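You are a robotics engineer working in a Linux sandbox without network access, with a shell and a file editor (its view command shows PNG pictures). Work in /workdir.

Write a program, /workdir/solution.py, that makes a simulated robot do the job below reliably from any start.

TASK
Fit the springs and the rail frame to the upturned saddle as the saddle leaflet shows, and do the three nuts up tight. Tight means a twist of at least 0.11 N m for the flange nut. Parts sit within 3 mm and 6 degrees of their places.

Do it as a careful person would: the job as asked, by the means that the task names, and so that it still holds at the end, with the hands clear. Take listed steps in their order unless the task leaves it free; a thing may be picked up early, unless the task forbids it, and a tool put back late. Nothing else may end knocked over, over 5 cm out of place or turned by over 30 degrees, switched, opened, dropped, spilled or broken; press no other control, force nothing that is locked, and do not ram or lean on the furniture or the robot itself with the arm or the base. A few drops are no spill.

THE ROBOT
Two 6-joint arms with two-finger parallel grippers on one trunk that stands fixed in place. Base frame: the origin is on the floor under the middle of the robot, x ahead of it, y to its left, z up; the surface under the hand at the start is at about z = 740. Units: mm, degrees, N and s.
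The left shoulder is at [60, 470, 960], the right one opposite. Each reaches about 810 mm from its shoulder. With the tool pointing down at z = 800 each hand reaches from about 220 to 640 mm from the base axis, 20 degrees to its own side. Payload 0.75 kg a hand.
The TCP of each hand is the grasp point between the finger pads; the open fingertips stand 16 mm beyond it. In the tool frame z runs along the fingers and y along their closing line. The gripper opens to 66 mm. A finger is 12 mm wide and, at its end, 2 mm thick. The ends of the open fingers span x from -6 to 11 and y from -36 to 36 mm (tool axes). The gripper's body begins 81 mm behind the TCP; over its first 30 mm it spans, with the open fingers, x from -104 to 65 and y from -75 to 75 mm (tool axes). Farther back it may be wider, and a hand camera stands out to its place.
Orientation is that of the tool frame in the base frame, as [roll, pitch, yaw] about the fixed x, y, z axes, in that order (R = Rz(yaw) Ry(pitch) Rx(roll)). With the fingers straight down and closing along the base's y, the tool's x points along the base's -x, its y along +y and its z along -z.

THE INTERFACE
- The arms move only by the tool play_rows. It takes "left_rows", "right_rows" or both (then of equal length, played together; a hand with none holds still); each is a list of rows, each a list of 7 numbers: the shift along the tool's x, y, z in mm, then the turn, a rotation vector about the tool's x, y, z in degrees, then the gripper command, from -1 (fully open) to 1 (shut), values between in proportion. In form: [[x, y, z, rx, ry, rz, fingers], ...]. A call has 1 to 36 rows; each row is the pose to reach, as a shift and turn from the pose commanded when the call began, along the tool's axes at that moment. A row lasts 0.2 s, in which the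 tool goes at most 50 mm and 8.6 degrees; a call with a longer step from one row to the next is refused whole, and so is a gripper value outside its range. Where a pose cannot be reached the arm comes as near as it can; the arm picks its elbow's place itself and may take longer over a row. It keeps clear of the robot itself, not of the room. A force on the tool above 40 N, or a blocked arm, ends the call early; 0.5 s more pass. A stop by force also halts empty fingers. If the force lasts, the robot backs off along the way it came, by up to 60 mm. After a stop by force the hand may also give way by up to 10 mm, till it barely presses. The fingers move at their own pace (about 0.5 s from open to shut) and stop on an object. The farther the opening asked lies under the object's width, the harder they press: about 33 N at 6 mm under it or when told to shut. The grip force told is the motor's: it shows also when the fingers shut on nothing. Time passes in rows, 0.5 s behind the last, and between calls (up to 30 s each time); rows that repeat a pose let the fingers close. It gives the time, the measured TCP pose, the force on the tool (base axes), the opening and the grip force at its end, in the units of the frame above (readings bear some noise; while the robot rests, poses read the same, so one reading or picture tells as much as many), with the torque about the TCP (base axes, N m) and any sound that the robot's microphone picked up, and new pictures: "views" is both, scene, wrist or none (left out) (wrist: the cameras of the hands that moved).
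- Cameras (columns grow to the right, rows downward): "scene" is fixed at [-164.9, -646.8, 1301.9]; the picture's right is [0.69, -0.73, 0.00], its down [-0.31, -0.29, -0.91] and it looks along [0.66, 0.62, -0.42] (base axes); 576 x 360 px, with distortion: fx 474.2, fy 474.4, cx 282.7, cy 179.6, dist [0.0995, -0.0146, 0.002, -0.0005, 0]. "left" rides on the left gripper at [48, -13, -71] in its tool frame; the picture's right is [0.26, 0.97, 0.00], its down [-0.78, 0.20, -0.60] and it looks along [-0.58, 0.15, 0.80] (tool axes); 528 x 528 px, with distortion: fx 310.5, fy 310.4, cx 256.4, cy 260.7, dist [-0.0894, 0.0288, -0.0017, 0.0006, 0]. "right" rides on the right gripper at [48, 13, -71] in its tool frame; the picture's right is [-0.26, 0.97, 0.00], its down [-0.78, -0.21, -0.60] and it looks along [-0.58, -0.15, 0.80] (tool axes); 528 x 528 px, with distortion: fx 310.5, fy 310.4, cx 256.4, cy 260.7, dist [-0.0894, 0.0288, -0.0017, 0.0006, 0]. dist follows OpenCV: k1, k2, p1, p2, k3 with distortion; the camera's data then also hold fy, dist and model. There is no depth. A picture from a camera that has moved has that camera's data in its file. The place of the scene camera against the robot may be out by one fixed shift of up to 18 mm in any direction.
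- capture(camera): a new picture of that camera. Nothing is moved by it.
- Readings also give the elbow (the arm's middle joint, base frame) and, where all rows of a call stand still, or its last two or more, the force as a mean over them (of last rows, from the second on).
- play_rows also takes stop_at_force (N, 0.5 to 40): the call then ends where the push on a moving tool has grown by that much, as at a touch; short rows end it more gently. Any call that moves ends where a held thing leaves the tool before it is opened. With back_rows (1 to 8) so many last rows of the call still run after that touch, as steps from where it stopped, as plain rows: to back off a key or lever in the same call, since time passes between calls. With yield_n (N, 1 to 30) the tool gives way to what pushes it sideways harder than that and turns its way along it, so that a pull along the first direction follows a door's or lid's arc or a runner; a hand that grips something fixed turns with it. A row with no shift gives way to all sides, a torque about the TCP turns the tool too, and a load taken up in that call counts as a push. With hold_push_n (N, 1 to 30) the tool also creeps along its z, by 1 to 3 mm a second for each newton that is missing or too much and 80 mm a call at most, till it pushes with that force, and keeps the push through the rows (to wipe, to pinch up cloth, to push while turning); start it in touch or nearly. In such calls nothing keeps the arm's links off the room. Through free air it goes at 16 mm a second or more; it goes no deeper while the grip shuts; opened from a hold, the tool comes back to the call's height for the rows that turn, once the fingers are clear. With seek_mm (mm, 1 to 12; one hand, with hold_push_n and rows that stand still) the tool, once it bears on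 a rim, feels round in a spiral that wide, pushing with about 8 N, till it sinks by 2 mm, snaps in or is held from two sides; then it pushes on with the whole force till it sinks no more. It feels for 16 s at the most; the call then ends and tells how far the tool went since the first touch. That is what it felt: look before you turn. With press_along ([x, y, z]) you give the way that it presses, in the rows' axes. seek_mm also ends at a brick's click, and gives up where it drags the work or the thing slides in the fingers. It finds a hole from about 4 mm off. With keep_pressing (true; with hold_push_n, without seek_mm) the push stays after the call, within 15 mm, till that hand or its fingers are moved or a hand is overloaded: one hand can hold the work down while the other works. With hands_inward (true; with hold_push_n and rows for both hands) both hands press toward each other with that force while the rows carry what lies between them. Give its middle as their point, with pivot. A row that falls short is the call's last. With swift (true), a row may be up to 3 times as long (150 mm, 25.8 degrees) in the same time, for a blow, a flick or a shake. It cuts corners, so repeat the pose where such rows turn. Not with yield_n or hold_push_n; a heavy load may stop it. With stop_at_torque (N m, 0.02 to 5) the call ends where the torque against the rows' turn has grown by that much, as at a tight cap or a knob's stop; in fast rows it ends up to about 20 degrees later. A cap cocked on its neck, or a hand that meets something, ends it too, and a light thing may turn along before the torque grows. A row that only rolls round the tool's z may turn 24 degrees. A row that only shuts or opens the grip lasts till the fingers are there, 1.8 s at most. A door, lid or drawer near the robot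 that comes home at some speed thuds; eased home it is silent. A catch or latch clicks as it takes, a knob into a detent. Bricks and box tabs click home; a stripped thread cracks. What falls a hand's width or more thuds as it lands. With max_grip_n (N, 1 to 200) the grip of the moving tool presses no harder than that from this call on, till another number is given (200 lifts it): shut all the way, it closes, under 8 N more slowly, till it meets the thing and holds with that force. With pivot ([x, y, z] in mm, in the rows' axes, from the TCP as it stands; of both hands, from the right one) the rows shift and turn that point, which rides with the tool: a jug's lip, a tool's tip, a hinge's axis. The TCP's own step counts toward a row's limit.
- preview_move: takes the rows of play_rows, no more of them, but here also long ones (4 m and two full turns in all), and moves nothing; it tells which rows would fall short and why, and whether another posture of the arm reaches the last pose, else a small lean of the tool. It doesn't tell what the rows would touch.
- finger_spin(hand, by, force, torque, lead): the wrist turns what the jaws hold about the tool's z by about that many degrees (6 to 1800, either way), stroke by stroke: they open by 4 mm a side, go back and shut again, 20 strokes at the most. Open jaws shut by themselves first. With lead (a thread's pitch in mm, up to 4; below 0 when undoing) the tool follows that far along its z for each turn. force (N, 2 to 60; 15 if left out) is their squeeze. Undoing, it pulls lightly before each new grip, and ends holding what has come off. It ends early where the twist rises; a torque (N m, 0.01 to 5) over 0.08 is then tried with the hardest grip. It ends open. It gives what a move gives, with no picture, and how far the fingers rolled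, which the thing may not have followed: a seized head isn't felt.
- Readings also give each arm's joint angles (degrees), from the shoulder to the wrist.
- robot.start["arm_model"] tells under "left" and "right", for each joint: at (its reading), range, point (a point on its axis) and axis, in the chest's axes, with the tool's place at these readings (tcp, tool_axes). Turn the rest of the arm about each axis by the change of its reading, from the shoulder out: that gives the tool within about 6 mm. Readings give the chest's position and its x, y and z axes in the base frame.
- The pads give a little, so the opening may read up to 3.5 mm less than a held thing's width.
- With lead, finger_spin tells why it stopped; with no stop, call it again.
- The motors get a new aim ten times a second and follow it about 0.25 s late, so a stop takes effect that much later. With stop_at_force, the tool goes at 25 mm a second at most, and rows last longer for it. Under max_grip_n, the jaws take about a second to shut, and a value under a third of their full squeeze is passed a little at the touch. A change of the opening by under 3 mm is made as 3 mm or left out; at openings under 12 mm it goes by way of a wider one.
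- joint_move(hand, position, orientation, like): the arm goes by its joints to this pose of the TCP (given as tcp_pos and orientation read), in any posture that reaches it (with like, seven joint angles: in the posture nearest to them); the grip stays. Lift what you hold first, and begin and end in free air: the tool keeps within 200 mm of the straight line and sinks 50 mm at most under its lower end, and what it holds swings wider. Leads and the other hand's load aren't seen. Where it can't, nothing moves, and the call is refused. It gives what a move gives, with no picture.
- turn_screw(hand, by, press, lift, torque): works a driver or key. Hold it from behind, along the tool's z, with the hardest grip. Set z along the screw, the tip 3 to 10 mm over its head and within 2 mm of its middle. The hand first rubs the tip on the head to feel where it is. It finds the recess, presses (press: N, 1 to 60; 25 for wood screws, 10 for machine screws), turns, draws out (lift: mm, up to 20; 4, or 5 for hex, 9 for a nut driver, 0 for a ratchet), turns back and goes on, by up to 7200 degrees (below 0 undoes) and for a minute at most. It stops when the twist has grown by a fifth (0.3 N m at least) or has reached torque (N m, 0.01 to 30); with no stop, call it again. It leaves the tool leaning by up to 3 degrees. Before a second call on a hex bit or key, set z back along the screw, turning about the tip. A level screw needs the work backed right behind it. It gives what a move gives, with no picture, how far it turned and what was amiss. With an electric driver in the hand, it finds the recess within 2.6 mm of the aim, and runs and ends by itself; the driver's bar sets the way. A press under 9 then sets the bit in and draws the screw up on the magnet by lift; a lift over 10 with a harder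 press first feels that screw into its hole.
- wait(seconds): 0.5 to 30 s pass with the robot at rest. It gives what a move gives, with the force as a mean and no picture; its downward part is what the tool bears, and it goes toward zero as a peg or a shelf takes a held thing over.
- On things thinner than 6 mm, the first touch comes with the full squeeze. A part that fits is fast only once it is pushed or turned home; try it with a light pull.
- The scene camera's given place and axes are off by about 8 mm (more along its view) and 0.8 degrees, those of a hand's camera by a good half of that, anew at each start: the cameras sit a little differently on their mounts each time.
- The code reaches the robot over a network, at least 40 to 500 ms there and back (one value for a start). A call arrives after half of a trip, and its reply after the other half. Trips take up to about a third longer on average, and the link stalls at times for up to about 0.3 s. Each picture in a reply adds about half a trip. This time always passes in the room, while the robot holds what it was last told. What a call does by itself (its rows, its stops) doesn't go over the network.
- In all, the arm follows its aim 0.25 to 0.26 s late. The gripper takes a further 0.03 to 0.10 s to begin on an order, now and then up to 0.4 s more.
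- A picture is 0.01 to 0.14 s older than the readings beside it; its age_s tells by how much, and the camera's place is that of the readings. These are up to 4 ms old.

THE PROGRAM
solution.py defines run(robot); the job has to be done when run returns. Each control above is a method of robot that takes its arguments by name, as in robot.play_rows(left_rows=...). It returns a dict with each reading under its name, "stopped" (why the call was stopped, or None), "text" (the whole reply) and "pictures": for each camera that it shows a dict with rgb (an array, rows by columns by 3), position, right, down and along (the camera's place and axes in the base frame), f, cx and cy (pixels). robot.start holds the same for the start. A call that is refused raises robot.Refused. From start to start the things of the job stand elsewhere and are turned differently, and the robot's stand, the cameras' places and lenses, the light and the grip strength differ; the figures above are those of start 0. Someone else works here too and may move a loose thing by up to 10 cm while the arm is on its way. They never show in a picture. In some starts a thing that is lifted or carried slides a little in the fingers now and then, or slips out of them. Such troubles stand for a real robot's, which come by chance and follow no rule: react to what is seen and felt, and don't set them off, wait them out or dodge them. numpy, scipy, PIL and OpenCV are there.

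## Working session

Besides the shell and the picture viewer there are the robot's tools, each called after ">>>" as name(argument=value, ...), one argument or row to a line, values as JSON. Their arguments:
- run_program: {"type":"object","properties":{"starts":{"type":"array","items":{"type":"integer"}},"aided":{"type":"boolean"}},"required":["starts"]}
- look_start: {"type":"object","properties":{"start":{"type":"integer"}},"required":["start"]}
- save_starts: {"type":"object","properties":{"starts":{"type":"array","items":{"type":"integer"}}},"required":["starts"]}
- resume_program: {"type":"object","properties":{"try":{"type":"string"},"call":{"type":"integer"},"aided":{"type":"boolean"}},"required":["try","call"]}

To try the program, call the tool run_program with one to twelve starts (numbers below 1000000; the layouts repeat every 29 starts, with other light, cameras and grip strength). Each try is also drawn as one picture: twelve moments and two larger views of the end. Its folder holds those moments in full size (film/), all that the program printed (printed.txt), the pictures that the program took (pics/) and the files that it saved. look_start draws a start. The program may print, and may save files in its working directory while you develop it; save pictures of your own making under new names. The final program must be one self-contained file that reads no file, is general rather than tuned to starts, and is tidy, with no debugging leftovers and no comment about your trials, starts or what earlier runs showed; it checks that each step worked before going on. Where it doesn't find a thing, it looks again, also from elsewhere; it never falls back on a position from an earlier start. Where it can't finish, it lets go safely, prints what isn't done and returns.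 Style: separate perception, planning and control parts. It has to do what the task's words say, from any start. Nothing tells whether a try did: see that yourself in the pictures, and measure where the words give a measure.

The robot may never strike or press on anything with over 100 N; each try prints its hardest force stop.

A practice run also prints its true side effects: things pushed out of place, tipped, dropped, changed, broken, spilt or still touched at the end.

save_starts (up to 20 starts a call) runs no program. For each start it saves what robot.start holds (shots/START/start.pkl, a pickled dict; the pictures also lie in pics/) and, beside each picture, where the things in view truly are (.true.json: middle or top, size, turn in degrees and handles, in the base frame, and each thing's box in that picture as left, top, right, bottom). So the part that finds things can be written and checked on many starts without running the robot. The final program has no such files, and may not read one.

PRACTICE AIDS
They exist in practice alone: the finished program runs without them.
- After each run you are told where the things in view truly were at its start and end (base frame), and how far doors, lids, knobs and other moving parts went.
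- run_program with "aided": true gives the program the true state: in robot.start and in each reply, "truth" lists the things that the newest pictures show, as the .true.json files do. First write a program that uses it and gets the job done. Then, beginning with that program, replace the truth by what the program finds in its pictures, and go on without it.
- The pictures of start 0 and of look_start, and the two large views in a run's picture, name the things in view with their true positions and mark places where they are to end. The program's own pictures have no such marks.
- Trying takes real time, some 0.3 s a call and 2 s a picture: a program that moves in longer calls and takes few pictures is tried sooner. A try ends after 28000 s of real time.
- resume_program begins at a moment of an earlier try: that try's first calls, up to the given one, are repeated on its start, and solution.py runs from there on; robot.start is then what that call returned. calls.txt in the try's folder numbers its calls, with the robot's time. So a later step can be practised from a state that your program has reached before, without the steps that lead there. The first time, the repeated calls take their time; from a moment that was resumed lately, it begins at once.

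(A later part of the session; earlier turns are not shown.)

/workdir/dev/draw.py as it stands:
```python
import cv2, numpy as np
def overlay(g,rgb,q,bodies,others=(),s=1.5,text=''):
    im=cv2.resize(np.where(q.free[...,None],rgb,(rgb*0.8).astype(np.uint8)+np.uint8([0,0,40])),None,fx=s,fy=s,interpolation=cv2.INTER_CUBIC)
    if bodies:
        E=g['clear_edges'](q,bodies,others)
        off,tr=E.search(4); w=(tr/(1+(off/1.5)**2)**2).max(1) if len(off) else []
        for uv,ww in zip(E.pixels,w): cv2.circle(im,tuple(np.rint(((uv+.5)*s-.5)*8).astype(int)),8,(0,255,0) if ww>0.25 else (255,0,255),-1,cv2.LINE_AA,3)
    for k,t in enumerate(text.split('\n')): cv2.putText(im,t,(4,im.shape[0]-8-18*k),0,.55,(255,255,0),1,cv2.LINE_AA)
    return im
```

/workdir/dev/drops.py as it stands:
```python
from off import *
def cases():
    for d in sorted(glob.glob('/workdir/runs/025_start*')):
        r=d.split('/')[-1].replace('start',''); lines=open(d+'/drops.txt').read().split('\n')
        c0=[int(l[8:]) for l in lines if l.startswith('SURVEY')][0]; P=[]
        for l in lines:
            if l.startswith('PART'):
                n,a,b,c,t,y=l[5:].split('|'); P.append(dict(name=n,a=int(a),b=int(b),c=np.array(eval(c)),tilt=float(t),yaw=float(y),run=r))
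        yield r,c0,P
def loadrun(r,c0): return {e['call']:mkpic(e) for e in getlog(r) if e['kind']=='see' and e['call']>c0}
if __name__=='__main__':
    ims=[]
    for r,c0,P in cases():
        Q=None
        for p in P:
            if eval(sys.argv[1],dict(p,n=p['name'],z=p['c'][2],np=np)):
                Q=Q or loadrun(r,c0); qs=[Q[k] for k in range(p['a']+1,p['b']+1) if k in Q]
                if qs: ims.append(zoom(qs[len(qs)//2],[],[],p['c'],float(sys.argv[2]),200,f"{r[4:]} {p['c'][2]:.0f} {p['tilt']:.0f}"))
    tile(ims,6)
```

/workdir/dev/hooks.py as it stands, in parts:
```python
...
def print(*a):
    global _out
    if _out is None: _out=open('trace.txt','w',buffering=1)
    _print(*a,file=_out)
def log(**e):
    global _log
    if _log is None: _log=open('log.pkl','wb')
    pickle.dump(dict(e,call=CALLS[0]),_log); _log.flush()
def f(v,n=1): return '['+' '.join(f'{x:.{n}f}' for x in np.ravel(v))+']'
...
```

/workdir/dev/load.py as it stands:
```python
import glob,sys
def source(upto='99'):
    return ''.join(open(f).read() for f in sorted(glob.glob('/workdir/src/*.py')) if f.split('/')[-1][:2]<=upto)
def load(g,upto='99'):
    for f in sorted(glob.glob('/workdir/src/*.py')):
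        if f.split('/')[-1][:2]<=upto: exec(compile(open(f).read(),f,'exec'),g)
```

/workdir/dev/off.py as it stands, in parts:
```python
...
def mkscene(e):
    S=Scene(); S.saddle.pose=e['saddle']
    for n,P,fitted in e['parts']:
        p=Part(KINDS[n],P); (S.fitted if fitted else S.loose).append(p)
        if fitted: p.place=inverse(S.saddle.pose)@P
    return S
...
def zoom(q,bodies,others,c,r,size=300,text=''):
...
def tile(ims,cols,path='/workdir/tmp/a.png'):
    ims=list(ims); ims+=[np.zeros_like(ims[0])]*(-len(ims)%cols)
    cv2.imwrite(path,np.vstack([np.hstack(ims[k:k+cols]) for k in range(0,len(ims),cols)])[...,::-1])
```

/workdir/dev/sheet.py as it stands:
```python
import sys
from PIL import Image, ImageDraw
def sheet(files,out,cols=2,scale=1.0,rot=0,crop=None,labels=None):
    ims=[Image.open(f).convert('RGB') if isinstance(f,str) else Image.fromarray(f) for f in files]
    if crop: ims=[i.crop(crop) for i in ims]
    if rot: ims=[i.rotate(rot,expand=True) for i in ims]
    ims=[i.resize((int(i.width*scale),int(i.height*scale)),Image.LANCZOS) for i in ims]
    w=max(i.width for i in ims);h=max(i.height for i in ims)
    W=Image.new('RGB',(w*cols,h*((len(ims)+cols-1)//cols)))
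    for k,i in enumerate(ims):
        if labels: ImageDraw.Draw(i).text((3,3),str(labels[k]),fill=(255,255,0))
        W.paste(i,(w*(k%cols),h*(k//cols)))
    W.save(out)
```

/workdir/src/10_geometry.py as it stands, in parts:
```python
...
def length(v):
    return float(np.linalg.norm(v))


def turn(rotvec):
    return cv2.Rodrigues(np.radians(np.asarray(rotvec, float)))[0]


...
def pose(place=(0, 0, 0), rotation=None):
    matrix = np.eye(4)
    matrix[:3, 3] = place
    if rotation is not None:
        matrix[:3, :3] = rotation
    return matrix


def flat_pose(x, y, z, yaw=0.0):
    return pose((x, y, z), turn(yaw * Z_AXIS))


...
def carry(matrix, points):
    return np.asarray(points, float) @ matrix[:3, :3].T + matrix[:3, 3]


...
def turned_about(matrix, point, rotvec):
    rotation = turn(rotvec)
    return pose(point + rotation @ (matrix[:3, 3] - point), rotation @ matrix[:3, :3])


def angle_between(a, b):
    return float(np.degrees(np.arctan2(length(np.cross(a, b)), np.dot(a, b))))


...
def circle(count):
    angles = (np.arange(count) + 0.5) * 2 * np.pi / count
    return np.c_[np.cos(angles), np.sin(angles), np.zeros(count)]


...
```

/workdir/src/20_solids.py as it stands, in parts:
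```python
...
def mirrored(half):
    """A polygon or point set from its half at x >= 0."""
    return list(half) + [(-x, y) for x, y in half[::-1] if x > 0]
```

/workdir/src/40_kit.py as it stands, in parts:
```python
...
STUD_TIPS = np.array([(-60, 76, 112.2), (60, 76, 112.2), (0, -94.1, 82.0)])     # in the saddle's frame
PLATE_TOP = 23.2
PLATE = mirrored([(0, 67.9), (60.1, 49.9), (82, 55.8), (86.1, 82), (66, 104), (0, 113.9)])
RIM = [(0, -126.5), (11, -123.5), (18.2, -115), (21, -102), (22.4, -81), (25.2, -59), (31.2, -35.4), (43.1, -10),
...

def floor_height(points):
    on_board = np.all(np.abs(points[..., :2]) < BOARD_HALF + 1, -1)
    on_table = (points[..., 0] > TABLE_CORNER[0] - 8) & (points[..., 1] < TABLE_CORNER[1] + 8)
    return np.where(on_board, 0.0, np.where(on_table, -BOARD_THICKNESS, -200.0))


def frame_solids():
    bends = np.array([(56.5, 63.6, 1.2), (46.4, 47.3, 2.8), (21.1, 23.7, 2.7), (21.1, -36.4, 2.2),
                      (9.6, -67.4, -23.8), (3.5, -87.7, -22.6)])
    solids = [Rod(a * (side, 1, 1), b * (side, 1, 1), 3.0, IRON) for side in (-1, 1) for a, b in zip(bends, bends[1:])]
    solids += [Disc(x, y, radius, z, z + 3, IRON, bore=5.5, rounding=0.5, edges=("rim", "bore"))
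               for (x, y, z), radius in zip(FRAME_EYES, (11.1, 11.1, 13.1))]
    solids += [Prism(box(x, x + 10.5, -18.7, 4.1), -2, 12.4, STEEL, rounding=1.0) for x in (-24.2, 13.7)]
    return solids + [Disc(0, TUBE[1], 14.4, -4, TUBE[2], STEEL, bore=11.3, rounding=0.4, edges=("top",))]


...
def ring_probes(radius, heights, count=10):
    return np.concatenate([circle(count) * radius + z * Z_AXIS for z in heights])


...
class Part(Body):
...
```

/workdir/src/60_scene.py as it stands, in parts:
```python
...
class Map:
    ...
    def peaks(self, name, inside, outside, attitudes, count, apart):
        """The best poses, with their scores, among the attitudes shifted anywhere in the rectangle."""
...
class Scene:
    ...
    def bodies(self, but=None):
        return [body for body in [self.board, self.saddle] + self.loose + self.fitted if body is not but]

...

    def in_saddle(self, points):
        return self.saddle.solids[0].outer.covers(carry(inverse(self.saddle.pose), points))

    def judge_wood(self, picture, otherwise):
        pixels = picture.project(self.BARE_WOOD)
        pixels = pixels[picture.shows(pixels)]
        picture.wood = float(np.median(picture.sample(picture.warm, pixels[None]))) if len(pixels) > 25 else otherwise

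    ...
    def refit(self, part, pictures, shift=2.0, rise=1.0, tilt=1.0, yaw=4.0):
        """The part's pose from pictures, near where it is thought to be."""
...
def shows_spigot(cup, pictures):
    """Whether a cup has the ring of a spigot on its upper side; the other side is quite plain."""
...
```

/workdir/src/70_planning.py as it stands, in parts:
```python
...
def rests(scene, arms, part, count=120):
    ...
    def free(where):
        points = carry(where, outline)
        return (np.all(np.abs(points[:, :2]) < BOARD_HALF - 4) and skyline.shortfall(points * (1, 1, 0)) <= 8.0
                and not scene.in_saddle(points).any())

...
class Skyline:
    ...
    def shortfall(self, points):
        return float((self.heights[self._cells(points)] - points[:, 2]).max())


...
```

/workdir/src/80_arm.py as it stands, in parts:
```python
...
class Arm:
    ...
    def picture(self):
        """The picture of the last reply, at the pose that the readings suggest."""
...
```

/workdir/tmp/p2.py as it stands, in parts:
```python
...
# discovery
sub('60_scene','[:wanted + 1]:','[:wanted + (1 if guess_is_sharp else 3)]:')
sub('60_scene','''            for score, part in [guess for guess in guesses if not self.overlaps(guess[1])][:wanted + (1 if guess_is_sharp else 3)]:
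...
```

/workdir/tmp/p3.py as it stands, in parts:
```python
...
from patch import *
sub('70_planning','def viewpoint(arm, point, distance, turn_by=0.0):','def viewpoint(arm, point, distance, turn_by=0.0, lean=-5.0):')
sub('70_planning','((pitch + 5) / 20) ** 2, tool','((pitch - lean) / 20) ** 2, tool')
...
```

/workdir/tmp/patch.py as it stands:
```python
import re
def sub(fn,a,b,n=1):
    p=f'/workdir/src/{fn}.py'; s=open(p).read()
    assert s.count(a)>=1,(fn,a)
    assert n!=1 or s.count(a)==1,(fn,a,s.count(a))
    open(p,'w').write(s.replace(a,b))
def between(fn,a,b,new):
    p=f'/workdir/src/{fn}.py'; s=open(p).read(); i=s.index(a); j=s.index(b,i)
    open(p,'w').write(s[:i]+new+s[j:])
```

```bash
cd /workdir; cp -r src old/src_030pre; python3 - <<'E'
import sys; sys.path.insert(0,'tmp')
from patch import *
sub('40_kit','PLATE_TOP = 23.2\n','HOLLOW_FLOOR, PLATE_TOP = 19.6, 23.2\n')
between('40_kit','def floor_height(points):','def frame_solids','''def floor_map():
    """The height of the table, the board and the saddle's inside, mm by mm."""
    heights = np.full(2 * FLOOR_HALF, -200.0)
    x, y = BOARD_HALF
    for corners, z in ((box(TABLE_CORNER[0] - 8, FLOOR_HALF[0], -FLOOR_HALF[1], TABLE_CORNER[1] + 8), -BOARD_THICKNESS),
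                       (box(-x, x, -y, y), 0.0), (mirrored(RIM) + SADDLE_ON_BOARD[:2, 3], HOLLOW_FLOOR),
                       (PLATE + SADDLE_ON_BOARD[:2, 3], PLATE_TOP)):
        cv2.fillPoly(heights, [np.rint(corners + FLOOR_HALF).astype(np.int32)[:, ::-1]], z)
    return heights


FLOOR_HALF = np.array([450, 750])
FLOOR = floor_map()


def floor_height(points):
    cells = np.clip(np.rint(points[..., :2] + FLOOR_HALF).astype(int), 0, 2 * FLOOR_HALF - 1)
    return FLOOR[cells[..., 0], cells[..., 1]]


''')
between('60_scene','    def in_saddle','    def judge_wood','')
sub('70_planning','''        return (np.all(np.abs(points[:, :2]) < BOARD_HALF - 4) and skyline.shortfall(points * (1, 1, 0)) <= 8.0
                and not scene.in_saddle(points).any())''','''        return (np.all(np.abs(points[:, :2]) < BOARD_HALF - 4) and not floor_height(points).any()
                and skyline.shortfall(points * (1, 1, 0)) <= 8.0)''')
E
grep -n "floor_height\|in_saddle" src/*.py; cd dev; python3 -c "
from off import *
print(floor_height(np.array([(0,0,0),(-25,80,0),(-25,-90,0),(149,0,0),(152,0,0),(-210,0,0),(-220,0,0),(0,436,0),(0,440,0)],float)), floor_height(np.array([0.,0,0])))"; python3 t_plan.py 0 5 16
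```

```text
src/40_kit.py:71:def floor_height(points):
src/40_kit.py:164:    return seats[0] if seats else float(floor_height(point))
src/60_scene.py:252:        middle[2] = floor_height(middle) + kind.radius
src/70_planning.py:109:        return (points[..., 2] - floor_height(points)).min(1)
src/70_planning.py:228:        return (np.all(np.abs(points[:, :2]) < BOARD_HALF - 4) and not floor_height(points).any()
[  19.6   23.2   19.6    0.    -9.    -9.  -200.    -9.  -200. ] 19.6
0 [480.  10.] l2.2p15 | l1.5p0 | l1.3p15 | l0.8p20 | l1.2p10 | l0.0p0 | r3.4p35 | r2.9p20 | l0.6p0 | r0.2p10>l0.8p15 | r2.0p25 | r0.0p5 | l p15 s120 | l p0 s240 | r p0 s240 7s worst 1.4
5 [530.  60.] l2.3p20 | l1.4p0 | l0.9p15 | l0.0p0 | l1.2p15 | l0.0p0 | l8.1p35 | r0.6p12>r3.9p35 | l0.7p5 | r0.5p15>l0.6p15 | r0.2p10>l0.6p15 | r1.2p25 | l p15 s60 | l p0 s240 | r p18 s60 12s worst 3.6
16 [ 430. -140.] r0.9p10 | l2.4p15 | r0.4p10 | l0.8p15 | l2.7p30 | l1.2p15 | r1.6p15 | r0.6p5 | l4.1p35 | r0.2p10 | r0.0p0 | r0.1p0 | r p3 s180 | r p0 s240 | r p0 s240 7s worst 1.3
```

```bash
cd /workdir/dev; cat > t_nut.py <<'E'
from drops import *
def about_middle(part,rot,z=None):
    m=part.middle; P=pose((0,0,0),rot); P[:3,3]=m-carry(P,part.kind.height/2*Z_AXIS)
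    return P
for r,c0,P in cases():
    Q=loadrun(r,c0)
    for p in P:
        if p['name']!='flange nut': continue
        qs=[Q[k] for k in range(p['a']+1,p['b']+1) if k in Q]
        if not qs: continue
        S=mkscene(qs[-1].e); t0=time.time()
        M=Map(qs,p['c'][:2]-12,p['c'][:2]+12)
        sc,where=M.peaks('brass',NUT.inside,NUT.outside,[pose((0,0,z)) for z in (-9,0,7,21)],1,12)[0]
        part=Part(NUT,where); fl=float(floor_height(where[:3,3])); 
        free=S.refit(part,qs,3,4,5,20); m=Part(NUT,free.pose).middle
        def fit(rot,h,sig):
            P=pose((0,0,0),rot); P[:3,3]=np.r_[where[:2,3],fl+h]-carry(P,5.5*Z_AXIS)
            return S.refit(Part(NUT,P),qs,2,0.7,sig,20)
        up=max((fit(turn(y*Z_AXIS),5.5,2) for y in (0,30)),key=lambda x:x.share)
        dn=max((fit(turn(y*Z_AXIS)@turn(180*X_AXIS),5.5,2) for y in (0,30)),key=lambda x:x.share)
        sd=max((fit(turn(y*Z_AXIS)@turn(98*X_AXIS),8,6) for y in range(0,360,30)),key=lambda x:x.share)
        best=max((up,dn,sd),key=lambda x:x.share); tilt=angle_between(best.pose[:3,2],Z_AXIS)
        print(r,f"z{p['c'][2]:.0f} t{p['tilt']:.0f} | sc {sc:.2f} z {where[2,3]:.0f} free {free.share:.2f} up {up.share:.2f} dn {dn.share:.2f} side {sd.share:.2f} n {up.count} {dn.count} {sd.count}| tilt {tilt:.0f} err",f(Part(NUT,best.pose).middle-p['c']),'' if abs(tilt-p['tilt'])<20 else 'WRONG','%.1fs'%(time.time()-t0))
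E
python3 t_nut.py
```

```text
Traceback (most recent call last):
  File "/workdir/dev/t_nut.py", line 15, in <module>
    free=S.refit(part,qs,3,4,5,20); m=Part(NUT,free.pose).middle
  File "/workdir/src/60_scene.py", line 149, in refit
    spread[:3] += np.radians(np.cross(middle, spread[3:].T)).T
numpy._core._exceptions._UFuncOutputCastingError: Cannot cast ufunc 'add' output from dtype('float64') to dtype('int64') with casting rule 'same_kind'
```

```bash
cd /workdir/dev; sed -i 's/S.refit(part,qs,3,4,5,20)/S.refit(part,qs,3.,4,5,20)/' t_nut.py; python3 t_nut.py
```

```text
025_116 z5 t180 | sc 0.88 z 0 free 0.54 up 0.51 dn 0.85 side 0.59 n 222 209 209| tilt 179 err [-0.2 0.4 0.6]  0.7s
025_116 z5 t0 | sc 0.90 z 0 free 0.80 up 0.79 dn 0.51 side 0.59 n 226 184 193| tilt 1 err [-0.2 0.1 1.8]  0.6s
025_116 z25 t0 | sc 0.29 z 0 free 0.29 up 0.31 dn 0.25 side 0.31 n 182 186 144| tilt 1 err [0.8 -1.0 0.2]  0.6s
025_117 z8 t92 | sc 0.97 z 0 free 0.44 up 0.39 dn 0.47 side 0.75 n 187 195 191| tilt 92 err [0.4 -0.2 0.1]  0.6s
025_117 z5 t0 | sc 0.92 z 0 free 0.68 up 0.68 dn 0.54 side 0.57 n 213 152 185| tilt 1 err [0.2 0.3 1.3]  0.6s
025_117 z5 t0 | sc 0.90 z 0 free 0.74 up 0.73 dn 0.61 side 0.60 n 223 204 186| tilt 3 err [0.6 -0.1 1.2]  0.6s
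025_118 z5 t180 | sc 0.94 z 7 free 0.46 up 0.48 dn 0.86 side 0.57 n 179 148 181| tilt 180 err [0.1 0.3 0.1]  0.6s
025_118 z25 t0 | sc 0.58 z 21 free 0.67 up 0.73 dn 0.54 side 0.54 n 219 225 207| tilt 2 err [0.2 0.6 1.7]  0.6s
025_118 z25 t0 | sc 0.57 z 21 free 0.68 up 0.64 dn 0.46 side 0.56 n 180 197 181| tilt 1 err [0.3 0.5 1.2]  0.6s
025_120 z5 t180 | sc 0.96 z 0 free 0.49 up 0.48 dn 0.80 side 0.59 n 213 214 200| tilt 178 err [-0.1 0.2 0.9]  0.6s
025_120 z5 t180 | sc 0.98 z 7 free 0.47 up 0.46 dn 0.78 side 0.60 n 201 201 207| tilt 179 err [0.4 -0.1 0.7]  0.6s
025_120 z5 t0 | sc 0.95 z 0 free 0.67 up 0.67 dn 0.58 side 0.51 n 205 139 161| tilt 1 err [0.6 -0.3 1.7]  0.6s
025_122 z5 t0 | sc 0.88 z 0 free 0.75 up 0.75 dn 0.55 side 0.48 n 211 154 199| tilt 0 err [0.8 -0.0 1.1]  0.7s
025_122 z5 t0 | sc 0.90 z 0 free 0.72 up 0.72 dn 0.59 side 0.54 n 207 154 159| tilt 1 err [0.1 0.3 1.7]  0.7s
025_122 z8 t101 | sc 0.80 z -9 free 0.00 up 0.49 dn 0.44 side 0.61 n 87 100 136| tilt 101 err [0.0 0.8 -0.5]  0.5s
025_124 z5 t0 | sc 0.83 z 0 free 0.55 up 0.55 dn 0.45 side 0.44 n 189 163 210| tilt 1 err [0.3 -0.7 0.7]  0.6s
025_124 z5 t0 | sc 0.60 z 0 free 0.56 up 0.56 dn 0.45 side 0.47 n 220 154 173| tilt 0 err [0.0 -0.0 1.4]  0.6s
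025_124 z5 t0 | sc 0.85 z 0 free 0.73 up 0.72 dn 0.51 side 0.57 n 208 152 161| tilt 1 err [0.3 0.2 1.7]  0.6s
025_126 z5 t0 | sc 0.99 z 0 free 0.73 up 0.73 dn 0.55 side 0.55 n 220 152 168| tilt 0 err [-0.1 0.0 1.6]  0.6s
025_126 z5 t0 | sc 0.93 z 0 free 0.70 up 0.69 dn 0.59 side 0.55 n 219 153 181| tilt 2 err [0.1 0.5 1.5]  0.6s
025_126 z25 t0 | sc 0.57 z 21 free 0.63 up 0.69 dn 0.51 side 0.53 n 219 214 208| tilt 2 err [-0.4 -0.2 1.7]  0.6s
025_127 z5 t180 | sc 0.98 z 7 free 0.60 up 0.48 dn 0.85 side 0.59 n 219 188 210| tilt 178 err [0.1 -0.6 0.6]  0.6s
025_127 z8 t92 | sc 0.94 z 0 free 0.43 up 0.41 dn 0.42 side 0.63 n 165 177 212| tilt 98 err [0.1 0.1 0.3]  0.6s
025_127 z25 t0 | sc 0.51 z 21 free 0.77 up 0.75 dn 0.51 side 0.54 n 202 206 192| tilt 3 err [0.2 0.2 1.4]  0.6s
025_128 z5 t180 | sc 0.96 z 7 free 0.57 up 0.47 dn 0.81 side 0.60 n 221 172 183| tilt 179 err [-0.2 0.3 0.2]  0.6s
025_128 z28 t180 | sc 0.70 z 21 free 0.52 up 0.48 dn 0.56 side 0.54 n 128 165 160| tilt 179 err [0.1 1.0 -1.2]  0.6s
025_128 z5 t0 | sc 0.99 z 0 free 0.77 up 0.77 dn 0.52 side 0.55 n 193 147 177| tilt 0 err [0.3 -0.2 1.9]  0.6s
025_130 z8 t101 | sc 0.87 z 0 free 0.40 up 0.43 dn 0.42 side 0.55 n 187 158 228| tilt 105 err [0.7 -0.3 -0.1]  0.6s
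025_130 z5 t0 | sc 0.95 z 0 free 0.70 up 0.72 dn 0.56 side 0.54 n 219 152 171| tilt 1 err [0.3 -0.4 1.2]  0.6s
025_130 z5 t0 | sc 0.75 z 0 free 0.65 up 0.64 dn 0.59 side 0.51 n 172 131 140| tilt 0 err [-0.2 0.2 1.7]  0.6s
025_131 z5 t0 | sc 0.83 z 0 free 0.78 up 0.78 dn 0.59 side 0.55 n 188 131 145| tilt 1 err [0.2 -0.4 1.6]  0.6s
025_131 z5 t180 | sc 0.81 z 7 free 0.49 up 0.48 dn 0.84 side 0.60 n 178 172 162| tilt 180 err [-0.2 -0.5 0.5]  0.6s
025_131 z30 t85 | sc 0.76 z 21 free 0.48 up 0.43 dn 0.47 side 0.63 n 125 167 146| tilt 93 err [-0.5 -0.5 -1.4]  0.6s
025_135 z5 t180 | sc 0.66 z 7 free 0.53 up 0.50 dn 0.80 side 0.63 n 167 171 148| tilt 179 err [-0.2 -0.7 0.6]  0.6s
025_135 z25 t0 | sc 0.39 z 7 free 0.33 up 0.14 dn 0.19 side 0.27 n 200 199 186| tilt 91 err [9.7 -1.3 3.0] WRONG 0.7s
025_135 z27 t14 | sc 0.64 z 21 free 0.71 up 0.61 dn 0.52 side 0.58 n 143 144 137| tilt 1 err [1.1 0.2 -0.5]  0.5s
```

```bash
cd /workdir/dev; cat > t_cup.py <<'E'
from drops import *
import __main__, off
ev=evidence_layer
def evl(picture,name,gap=7):
    if name=='edges':
        if name not in picture.evidence:
            L=np.log(picture.bright); g=np.hypot(cv2.Sobel(L,cv2.CV_32F,1,0),cv2.Sobel(L,cv2.CV_32F,0,1))/4
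            picture.evidence[name]=cv2.GaussianBlur(np.clip(g/0.08,0,1),(0,0),1.2)
        return picture.evidence[name]
    return ev(picture,name,gap)
off.evidence_layer=evl
for r,c0,P in cases():
    Q=loadrun(r,c0)
    for p in P:
        if p['name']!='spring cup' or not eval(sys.argv[1],dict(p,z=p['c'][2])): continue
        qs=[Q[k] for k in range(p['a']+1,p['b']+1) if k in Q]
        if not qs: continue
        S=mkscene(qs[-1].e); t0=time.time()
        M=Map(qs,p['c'][:2]-70,p['c'][:2]+70); K=LOWER_CUP
        pk=M.peaks(K.evidence,K.inside,K.outside,[pose((0,0,z)) for z in (0,7,21,28)],6,18)
        rank=[(i,round(s,2),w[2,3]) for i,(s,w) in enumerate(pk) if length(w[:2,3]-p['c'][:2])<7]
        pe=M.peaks('edges',ring_probes(21,[3],24),np.r_[ring_probes(25.5,[3],12),ring_probes(17,[3],12)],[pose((0,0,z)) for z in (0,6,23,29)],6,12)
        re=[(i,round(s,2),w[2,3]) for i,(s,w) in enumerate(pe) if length(w[:2,3]-p['c'][:2])<7]
        kind=LOWER_CUP if p['tilt']<90 else UPPER_CUP
        start=pose(p['c']-(0,0,4.5)+(2,-2,2)); part=Part(kind,start)
        free=S.refit(part,qs,4.,4,5,5)
        hyp=[S.refit(Part(kind,turned_about(start,part.middle,22*a)),qs,4.,4,8,5) for a in circle(6)]
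        best=max([free]+hyp,key=lambda x:x.share); B=Part(kind,best.pose)
        sp=shows_spigot(B,qs)
        print(r,f(p['c'],0),f"t{p['tilt']:.0f} | grey",rank,'edges',re,'best other %.2f'%max(s for s,w in pe if length(w[:2,3]-p['c'][:2])>=7),f"free {free.share:.2f} best {best.share:.2f} n {best.count} tilt {angle_between(best.pose[:3,2],Z_AXIS):.0f} err",f(B.middle-p['c']),'' if sp==(p['tilt']<90) else 'SIDE WRONG')
E
python3 t_cup.py "z>20 or 8<tilt<172" | sed 's/np.float64//g'
```

```text
025_116 [-94 161 15] t33 | grey [(1, 0.79, (7.0))] edges [(2, 0.16, (6.0))] best other 0.34 free 0.48 best 0.71 n 336 tilt 32 err [-0.3 0.1 -0.1] 
025_116 [-20 190 15] t12 | grey [(2, 0.75, (7.0))] edges [] best other 0.30 free 0.72 best 0.72 n 384 tilt 12 err [0.2 -0.2 0.4] 
025_117 [14 103 28] t179 | grey [(1, 0.42, (28.0))] edges [(0, 0.17, (29.0))] best other 0.13 free 0.26 best 0.30 n 268 tilt 16 err [2.8 2.0 -5.6] SIDE WRONG
025_117 [7 142 21] t63 | grey [(1, 0.48, (21.0))] edges [(1, 0.13, (0.0))] best other 0.23 free 0.23 best 0.31 n 297 tilt 40 err [0.6 -1.4 -0.7] 
025_118 [-3 105 27] t0 | grey [(2, 0.46, (21.0))] edges [(0, 0.24, (23.0))] best other 0.21 free 0.54 best 0.55 n 289 tilt 1 err [0.5 0.6 0.5] 
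025_120 [-60 129 34] t0 | grey [(3, 0.66, (28.0))] edges [(4, 0.17, (29.0))] best other 0.19 free 0.64 best 0.65 n 370 tilt 0 err [0.2 -0.2 0.6] 
025_120 [-98 154 11] t144 | grey [(1, 0.72, (7.0))] edges [] best other 0.22 free 0.27 best 0.60 n 296 tilt 35 err [0.2 0.2 -0.1] 
025_120 [-114 190 12] t22 | grey [(0, 0.77, (7.0))] edges [(1, 0.17, (0.0))] best other 0.23 free 0.59 best 0.60 n 338 tilt 21 err [0.6 -0.1 -0.7] 
025_122 [-57 102 27] t0 | grey [] edges [(5, 0.18, (23.0))] best other 0.32 free 0.51 best 0.53 n 232 tilt 1 err [0.0 0.1 0.2] 
025_124 [22 100 27] t0 | grey [] edges [(0, 0.16, (23.0))] best other 0.12 free 0.40 best 0.40 n 293 tilt 3 err [0.6 0.4 0.6] 
025_124 [-56 212 10] t17 | grey [(2, 0.67, (0.0))] edges [] best other 0.23 free 0.61 best 0.70 n 380 tilt 17 err [0.2 -0.0 1.0] 
025_126 [-56 101 27] t0 | grey [(5, 0.41, (21.0))] edges [] best other 0.23 free 0.57 best 0.58 n 225 tilt 1 err [0.4 -0.0 0.5] 
025_126 [0 107 31] t10 | grey [(4, 0.43, (28.0))] edges [(0, 0.18, (23.0))] best other 0.18 free 0.62 best 0.63 n 379 tilt 10 err [0.4 0.3 0.3] 
025_127 [-88 123 34] t0 | grey [(2, 0.47, (28.0))] edges [(0, 0.16, (29.0))] best other 0.13 free 0.42 best 0.42 n 364 tilt 0 err [-0.6 0.2 1.3] 
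025_127 [-71 132 42] t165 | grey [] edges [] best other 0.27 free 0.49 best 0.55 n 326 tilt 15 err [-0.4 -0.8 -0.1] 
025_127 [-5 212 9] t14 | grey [(1, 0.88, (0.0))] edges [(1, 0.22, (0.0))] best other 0.28 free 0.75 best 0.75 n 383 tilt 14 err [-0.6 -0.5 0.6] 
025_128 [-55 102 27] t0 | grey [] edges [(1, 0.17, (29.0)), (5, 0.16, (0.0))] best other 0.17 free 0.57 best 0.57 n 218 tilt 1 err [-0.4 -0.4 0.1] 
025_130 [-92 211 11] t20 | grey [(1, 0.94, (7.0))] edges [(2, 0.16, (0.0))] best other 0.29 free 0.74 best 0.75 n 345 tilt 20 err [-0.2 0.3 0.1] 
025_131 [-91 162 9] t13 | grey [(1, 0.75, (7.0))] edges [(1, 0.22, (6.0))] best other 0.34 free 0.78 best 0.79 n 374 tilt 12 err [-0.6 0.1 0.5] 
```

```bash
cd /workdir/dev; cat > t_z.py <<'E'
from drops import *
ims=[]
for r,c0,P in cases():
    for p in P:
        if p['name']=='spring cup' and 26<p['c'][2]<29 and r[4:] in('117','124','122','128'):
            Q=loadrun(r,c0); qs=[Q[k] for k in range(p['a']+1,p['b']+1) if k in Q]; S=mkscene(qs[-1].e)
            part=Part(LOWER_CUP if p['tilt']<90 else UPPER_CUP,pose((*p['c'][:2],23.2)))
            for q in qs[:3]: ims.append(zoom(q,[part],S.bodies(),p['c'],34,300,r[4:]))
tile(ims,3)
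E
python3 t_z.py
```

```text
(no output)
```

View /workdir/tmp/a.png

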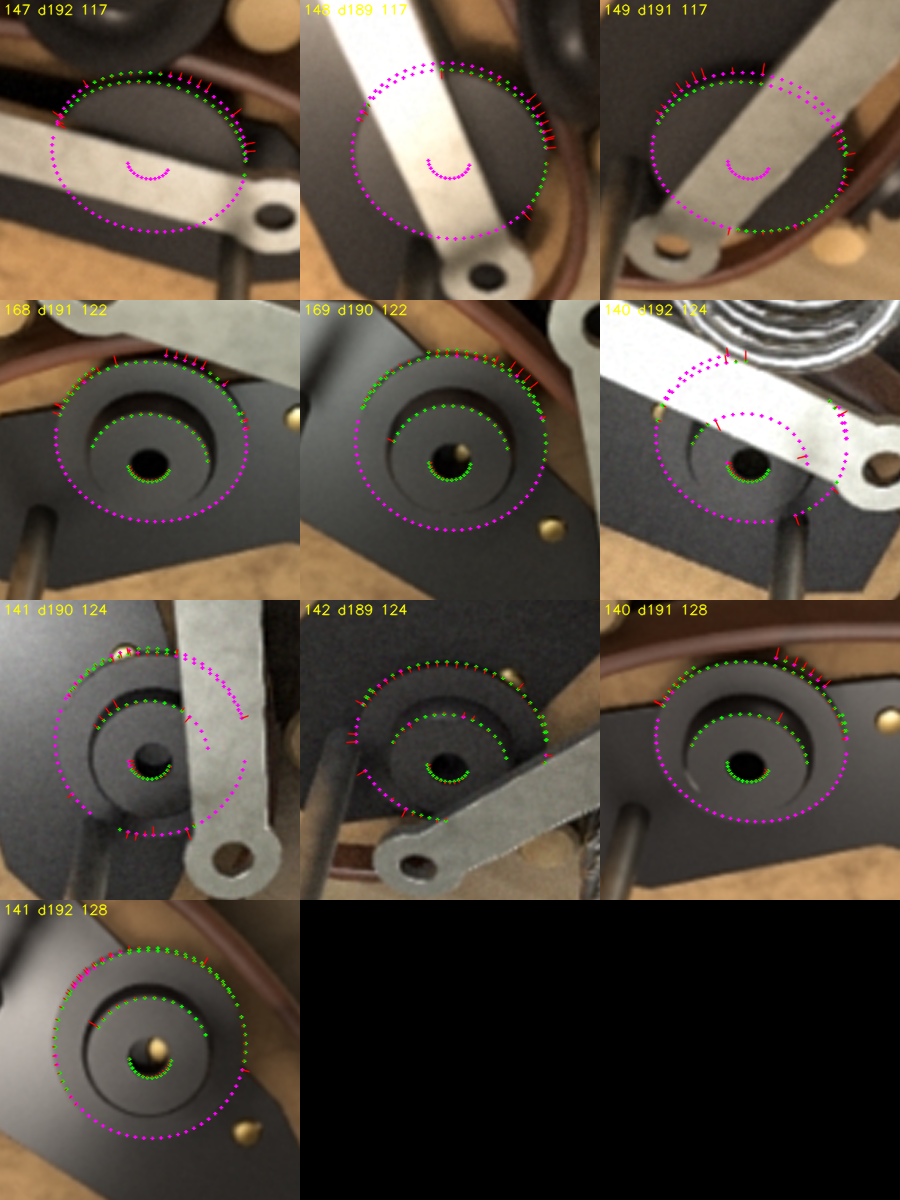

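```bash
cd /workdir/dev; cat > t_cup2.py <<'E'
from drops import *
import off
ev=evidence_layer
def evl(picture,name,gap=7):
    if name not in ('edges','shade'): return ev(picture,name,gap)
    if name not in picture.evidence:
        L=np.log(picture.bright)
        if name=='edges':
            g=np.hypot(cv2.Sobel(L,cv2.CV_32F,1,0),cv2.Sobel(L,cv2.CV_32F,0,1))/4
            picture.evidence[name]=cv2.GaussianBlur(np.clip(g/0.1,0,1),(0,0),1.2)
        else:
            picture.evidence[name]=np.clip(cv2.morphologyEx(L,cv2.MORPH_BLACKHAT,np.ones((21,21)))/0.5,0,1)
    return picture.evidence[name]
off.evidence_layer=evl
def rk(pk,c,mid,tol=7): return [(i,round(s,2),int(w[2,3])) for i,(s,w) in enumerate(pk) if length(carry(w,mid)[:2]-c[:2])<tol],'other %.2f'%max(s for s,w in pk if length(carry(w,mid)[:2]-c[:2])>=tol)
for r,c0,P in cases():
    Q=loadrun(r,c0)
    for p in P:
        qs=[Q[k] for k in range(p['a']+1,p['b']+1) if k in Q]
        if not qs: continue
        c=p['c']; S=mkscene(qs[-1].e)
        M=Map(qs,c[:2]-70,c[:2]+70)
        if p['name']=='spring cup' and 24<c[2]<36:
            A=[pose((0,0,z)) for z in (23,29)]
            print(r,f(c,0),p['tilt'],'shade',*rk(M.peaks('shade',ring_probes(2,[8],6),ring_probes(8.5,[8],10),A,6,12),c,(0,0,0)),
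              'edges',*rk(M.peaks('edges',np.r_[ring_probes(4.5,[9],12),ring_probes(21,[3],12)],np.r_[ring_probes(8.5,[9],12),ring_probes(17,[3],12)],A,6,12),c,(0,0,0)))
        if p['name']=='cross brace' and (c[2]>12 or p['tilt']%180>3):
            A=[flat_pose(0,0,z,yaw) for yaw in range(0,180,4) for z in (0,7,15,23,31)]
            line=np.linspace(-48,48,9); K=BRACE
            pg=M.peaks(K.evidence,K.inside,K.outside,A,6,30)
            pe=M.peaks('edges',np.array([(x,y,4) for x in line for y in (-8,8)]+[(x,0,4) for x in (-71,-65,-55,55,65,71)]),np.array([(x,y,4) for x in line for y in (-13,0,13)]),A,6,30)
            print('   BRACE',r,f(c,0),p['tilt'],'grey',*rk(pg,c,(0,0,0),12),'edges',*rk(pe,c,(0,0,0),12))
            for nm,pk in (('g',pg),('e',pe)):
                s,w=min(pk,key=lambda e:length(e[1][:2,3]-c[:2])); part=Part(K,w)
                fits=[S.refit(Part(K,turned_about(w,part.middle,a)),qs,5.,5,6,5) for a in [0*X_AXIS]+[t*w[:3,1] for t in (-28,-14,14,28)]]
                b=max(fits,key=lambda x:x.share); print('        ',nm,f'share {fits[0].share:.2f} {b.share:.2f} tilt {angle_between(b.pose[:3,2],Z_AXIS):.0f}',f(Part(K,b.pose).middle-c))
E
python3 t_cup2.py | sed 's/np.float64//g'
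```

```text
   BRACE 025_116 [7 157 7] 31.0 grey [(1, 0.48, 0)] other 0.51 edges [] other 0.28
         g share 0.72 0.72 tilt 17 [0.5 0.6 -0.8]
         e share 0.43 0.43 tilt 7 [0.5 2.4 -3.9]
025_117 [14 103 28] 179.0 shade [] other 0.67 edges [] other 0.17
   BRACE 025_117 [-16 108 34] 1.0 grey [(0, 0.53, 31)] other 0.41 edges [(0, 0.42, 31)] other 0.23
         g share 0.85 0.85 tilt 2 [0.1 0.3 0.7]
         e share 0.85 0.85 tilt 2 [0.1 0.3 0.7]
025_118 [-3 105 27] 0.0 shade [(0, 0.87, 23)] other 0.66 edges [(0, 0.4, 23)] other 0.18
   BRACE 025_120 [-19 100 25] 180.0 grey [(0, 0.49, 23)] other 0.42 edges [(0, 0.47, 23)] other 0.30
         g share 0.92 0.92 tilt 2 [-0.2 0.3 1.5]
         e share 0.92 0.92 tilt 2 [-0.2 0.3 1.5]
025_120 [-60 129 34] 0.0 shade [(1, 0.84, 29)] other 0.90 edges [(0, 0.45, 29)] other 0.21
025_122 [-57 102 27] 0.0 shade [(1, 0.96, 23)] other 0.97 edges [(0, 0.37, 23)] other 0.25
   BRACE 025_122 [-9 122 31] 10.0 grey [(0, 0.58, 31)] other 0.48 edges [] other 0.27
         g share 0.86 0.86 tilt 9 [0.5 -0.0 0.8]
         e share 0.54 0.54 tilt 8 [12.4 -4.9 -0.3]
025_124 [22 100 27] 0.0 shade [(1, 0.82, 23)] other 0.92 edges [(0, 0.24, 23)] other 0.20
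   BRACE 025_124 [-6 128 37] 4.0 grey [(0, 0.63, 31)] other 0.49 edges [] other 0.26
         g share 0.83 0.83 tilt 4 [-0.0 -0.2 1.0]
         e share 0.54 0.54 tilt 4 [11.7 -4.4 0.1]
025_126 [-56 101 27] 0.0 shade [(0, 0.98, 23)] other 0.91 edges [(0, 0.36, 23)] other 0.27
025_126 [0 107 31] 10.0 shade [(0, 0.89, 29)] other 0.72 edges [(1, 0.26, 29)] other 0.27
025_127 [-88 123 34] 0.0 shade [] other 0.66 edges [(4, 0.16, 29)] other 0.19
025_128 [-55 102 27] 0.0 shade [(0, 0.93, 23)] other 0.67 edges [(0, 0.38, 23)] other 0.25
   BRACE 025_135 [-2 153 23] 23.0 grey [(0, 0.62, 23)] other 0.45 edges [] other 0.33
         g share 0.85 0.86 tilt 23 [0.3 0.1 0.6]
         e share 0.36 0.39 tilt 18 [-1.3 1.8 -8.0]
```

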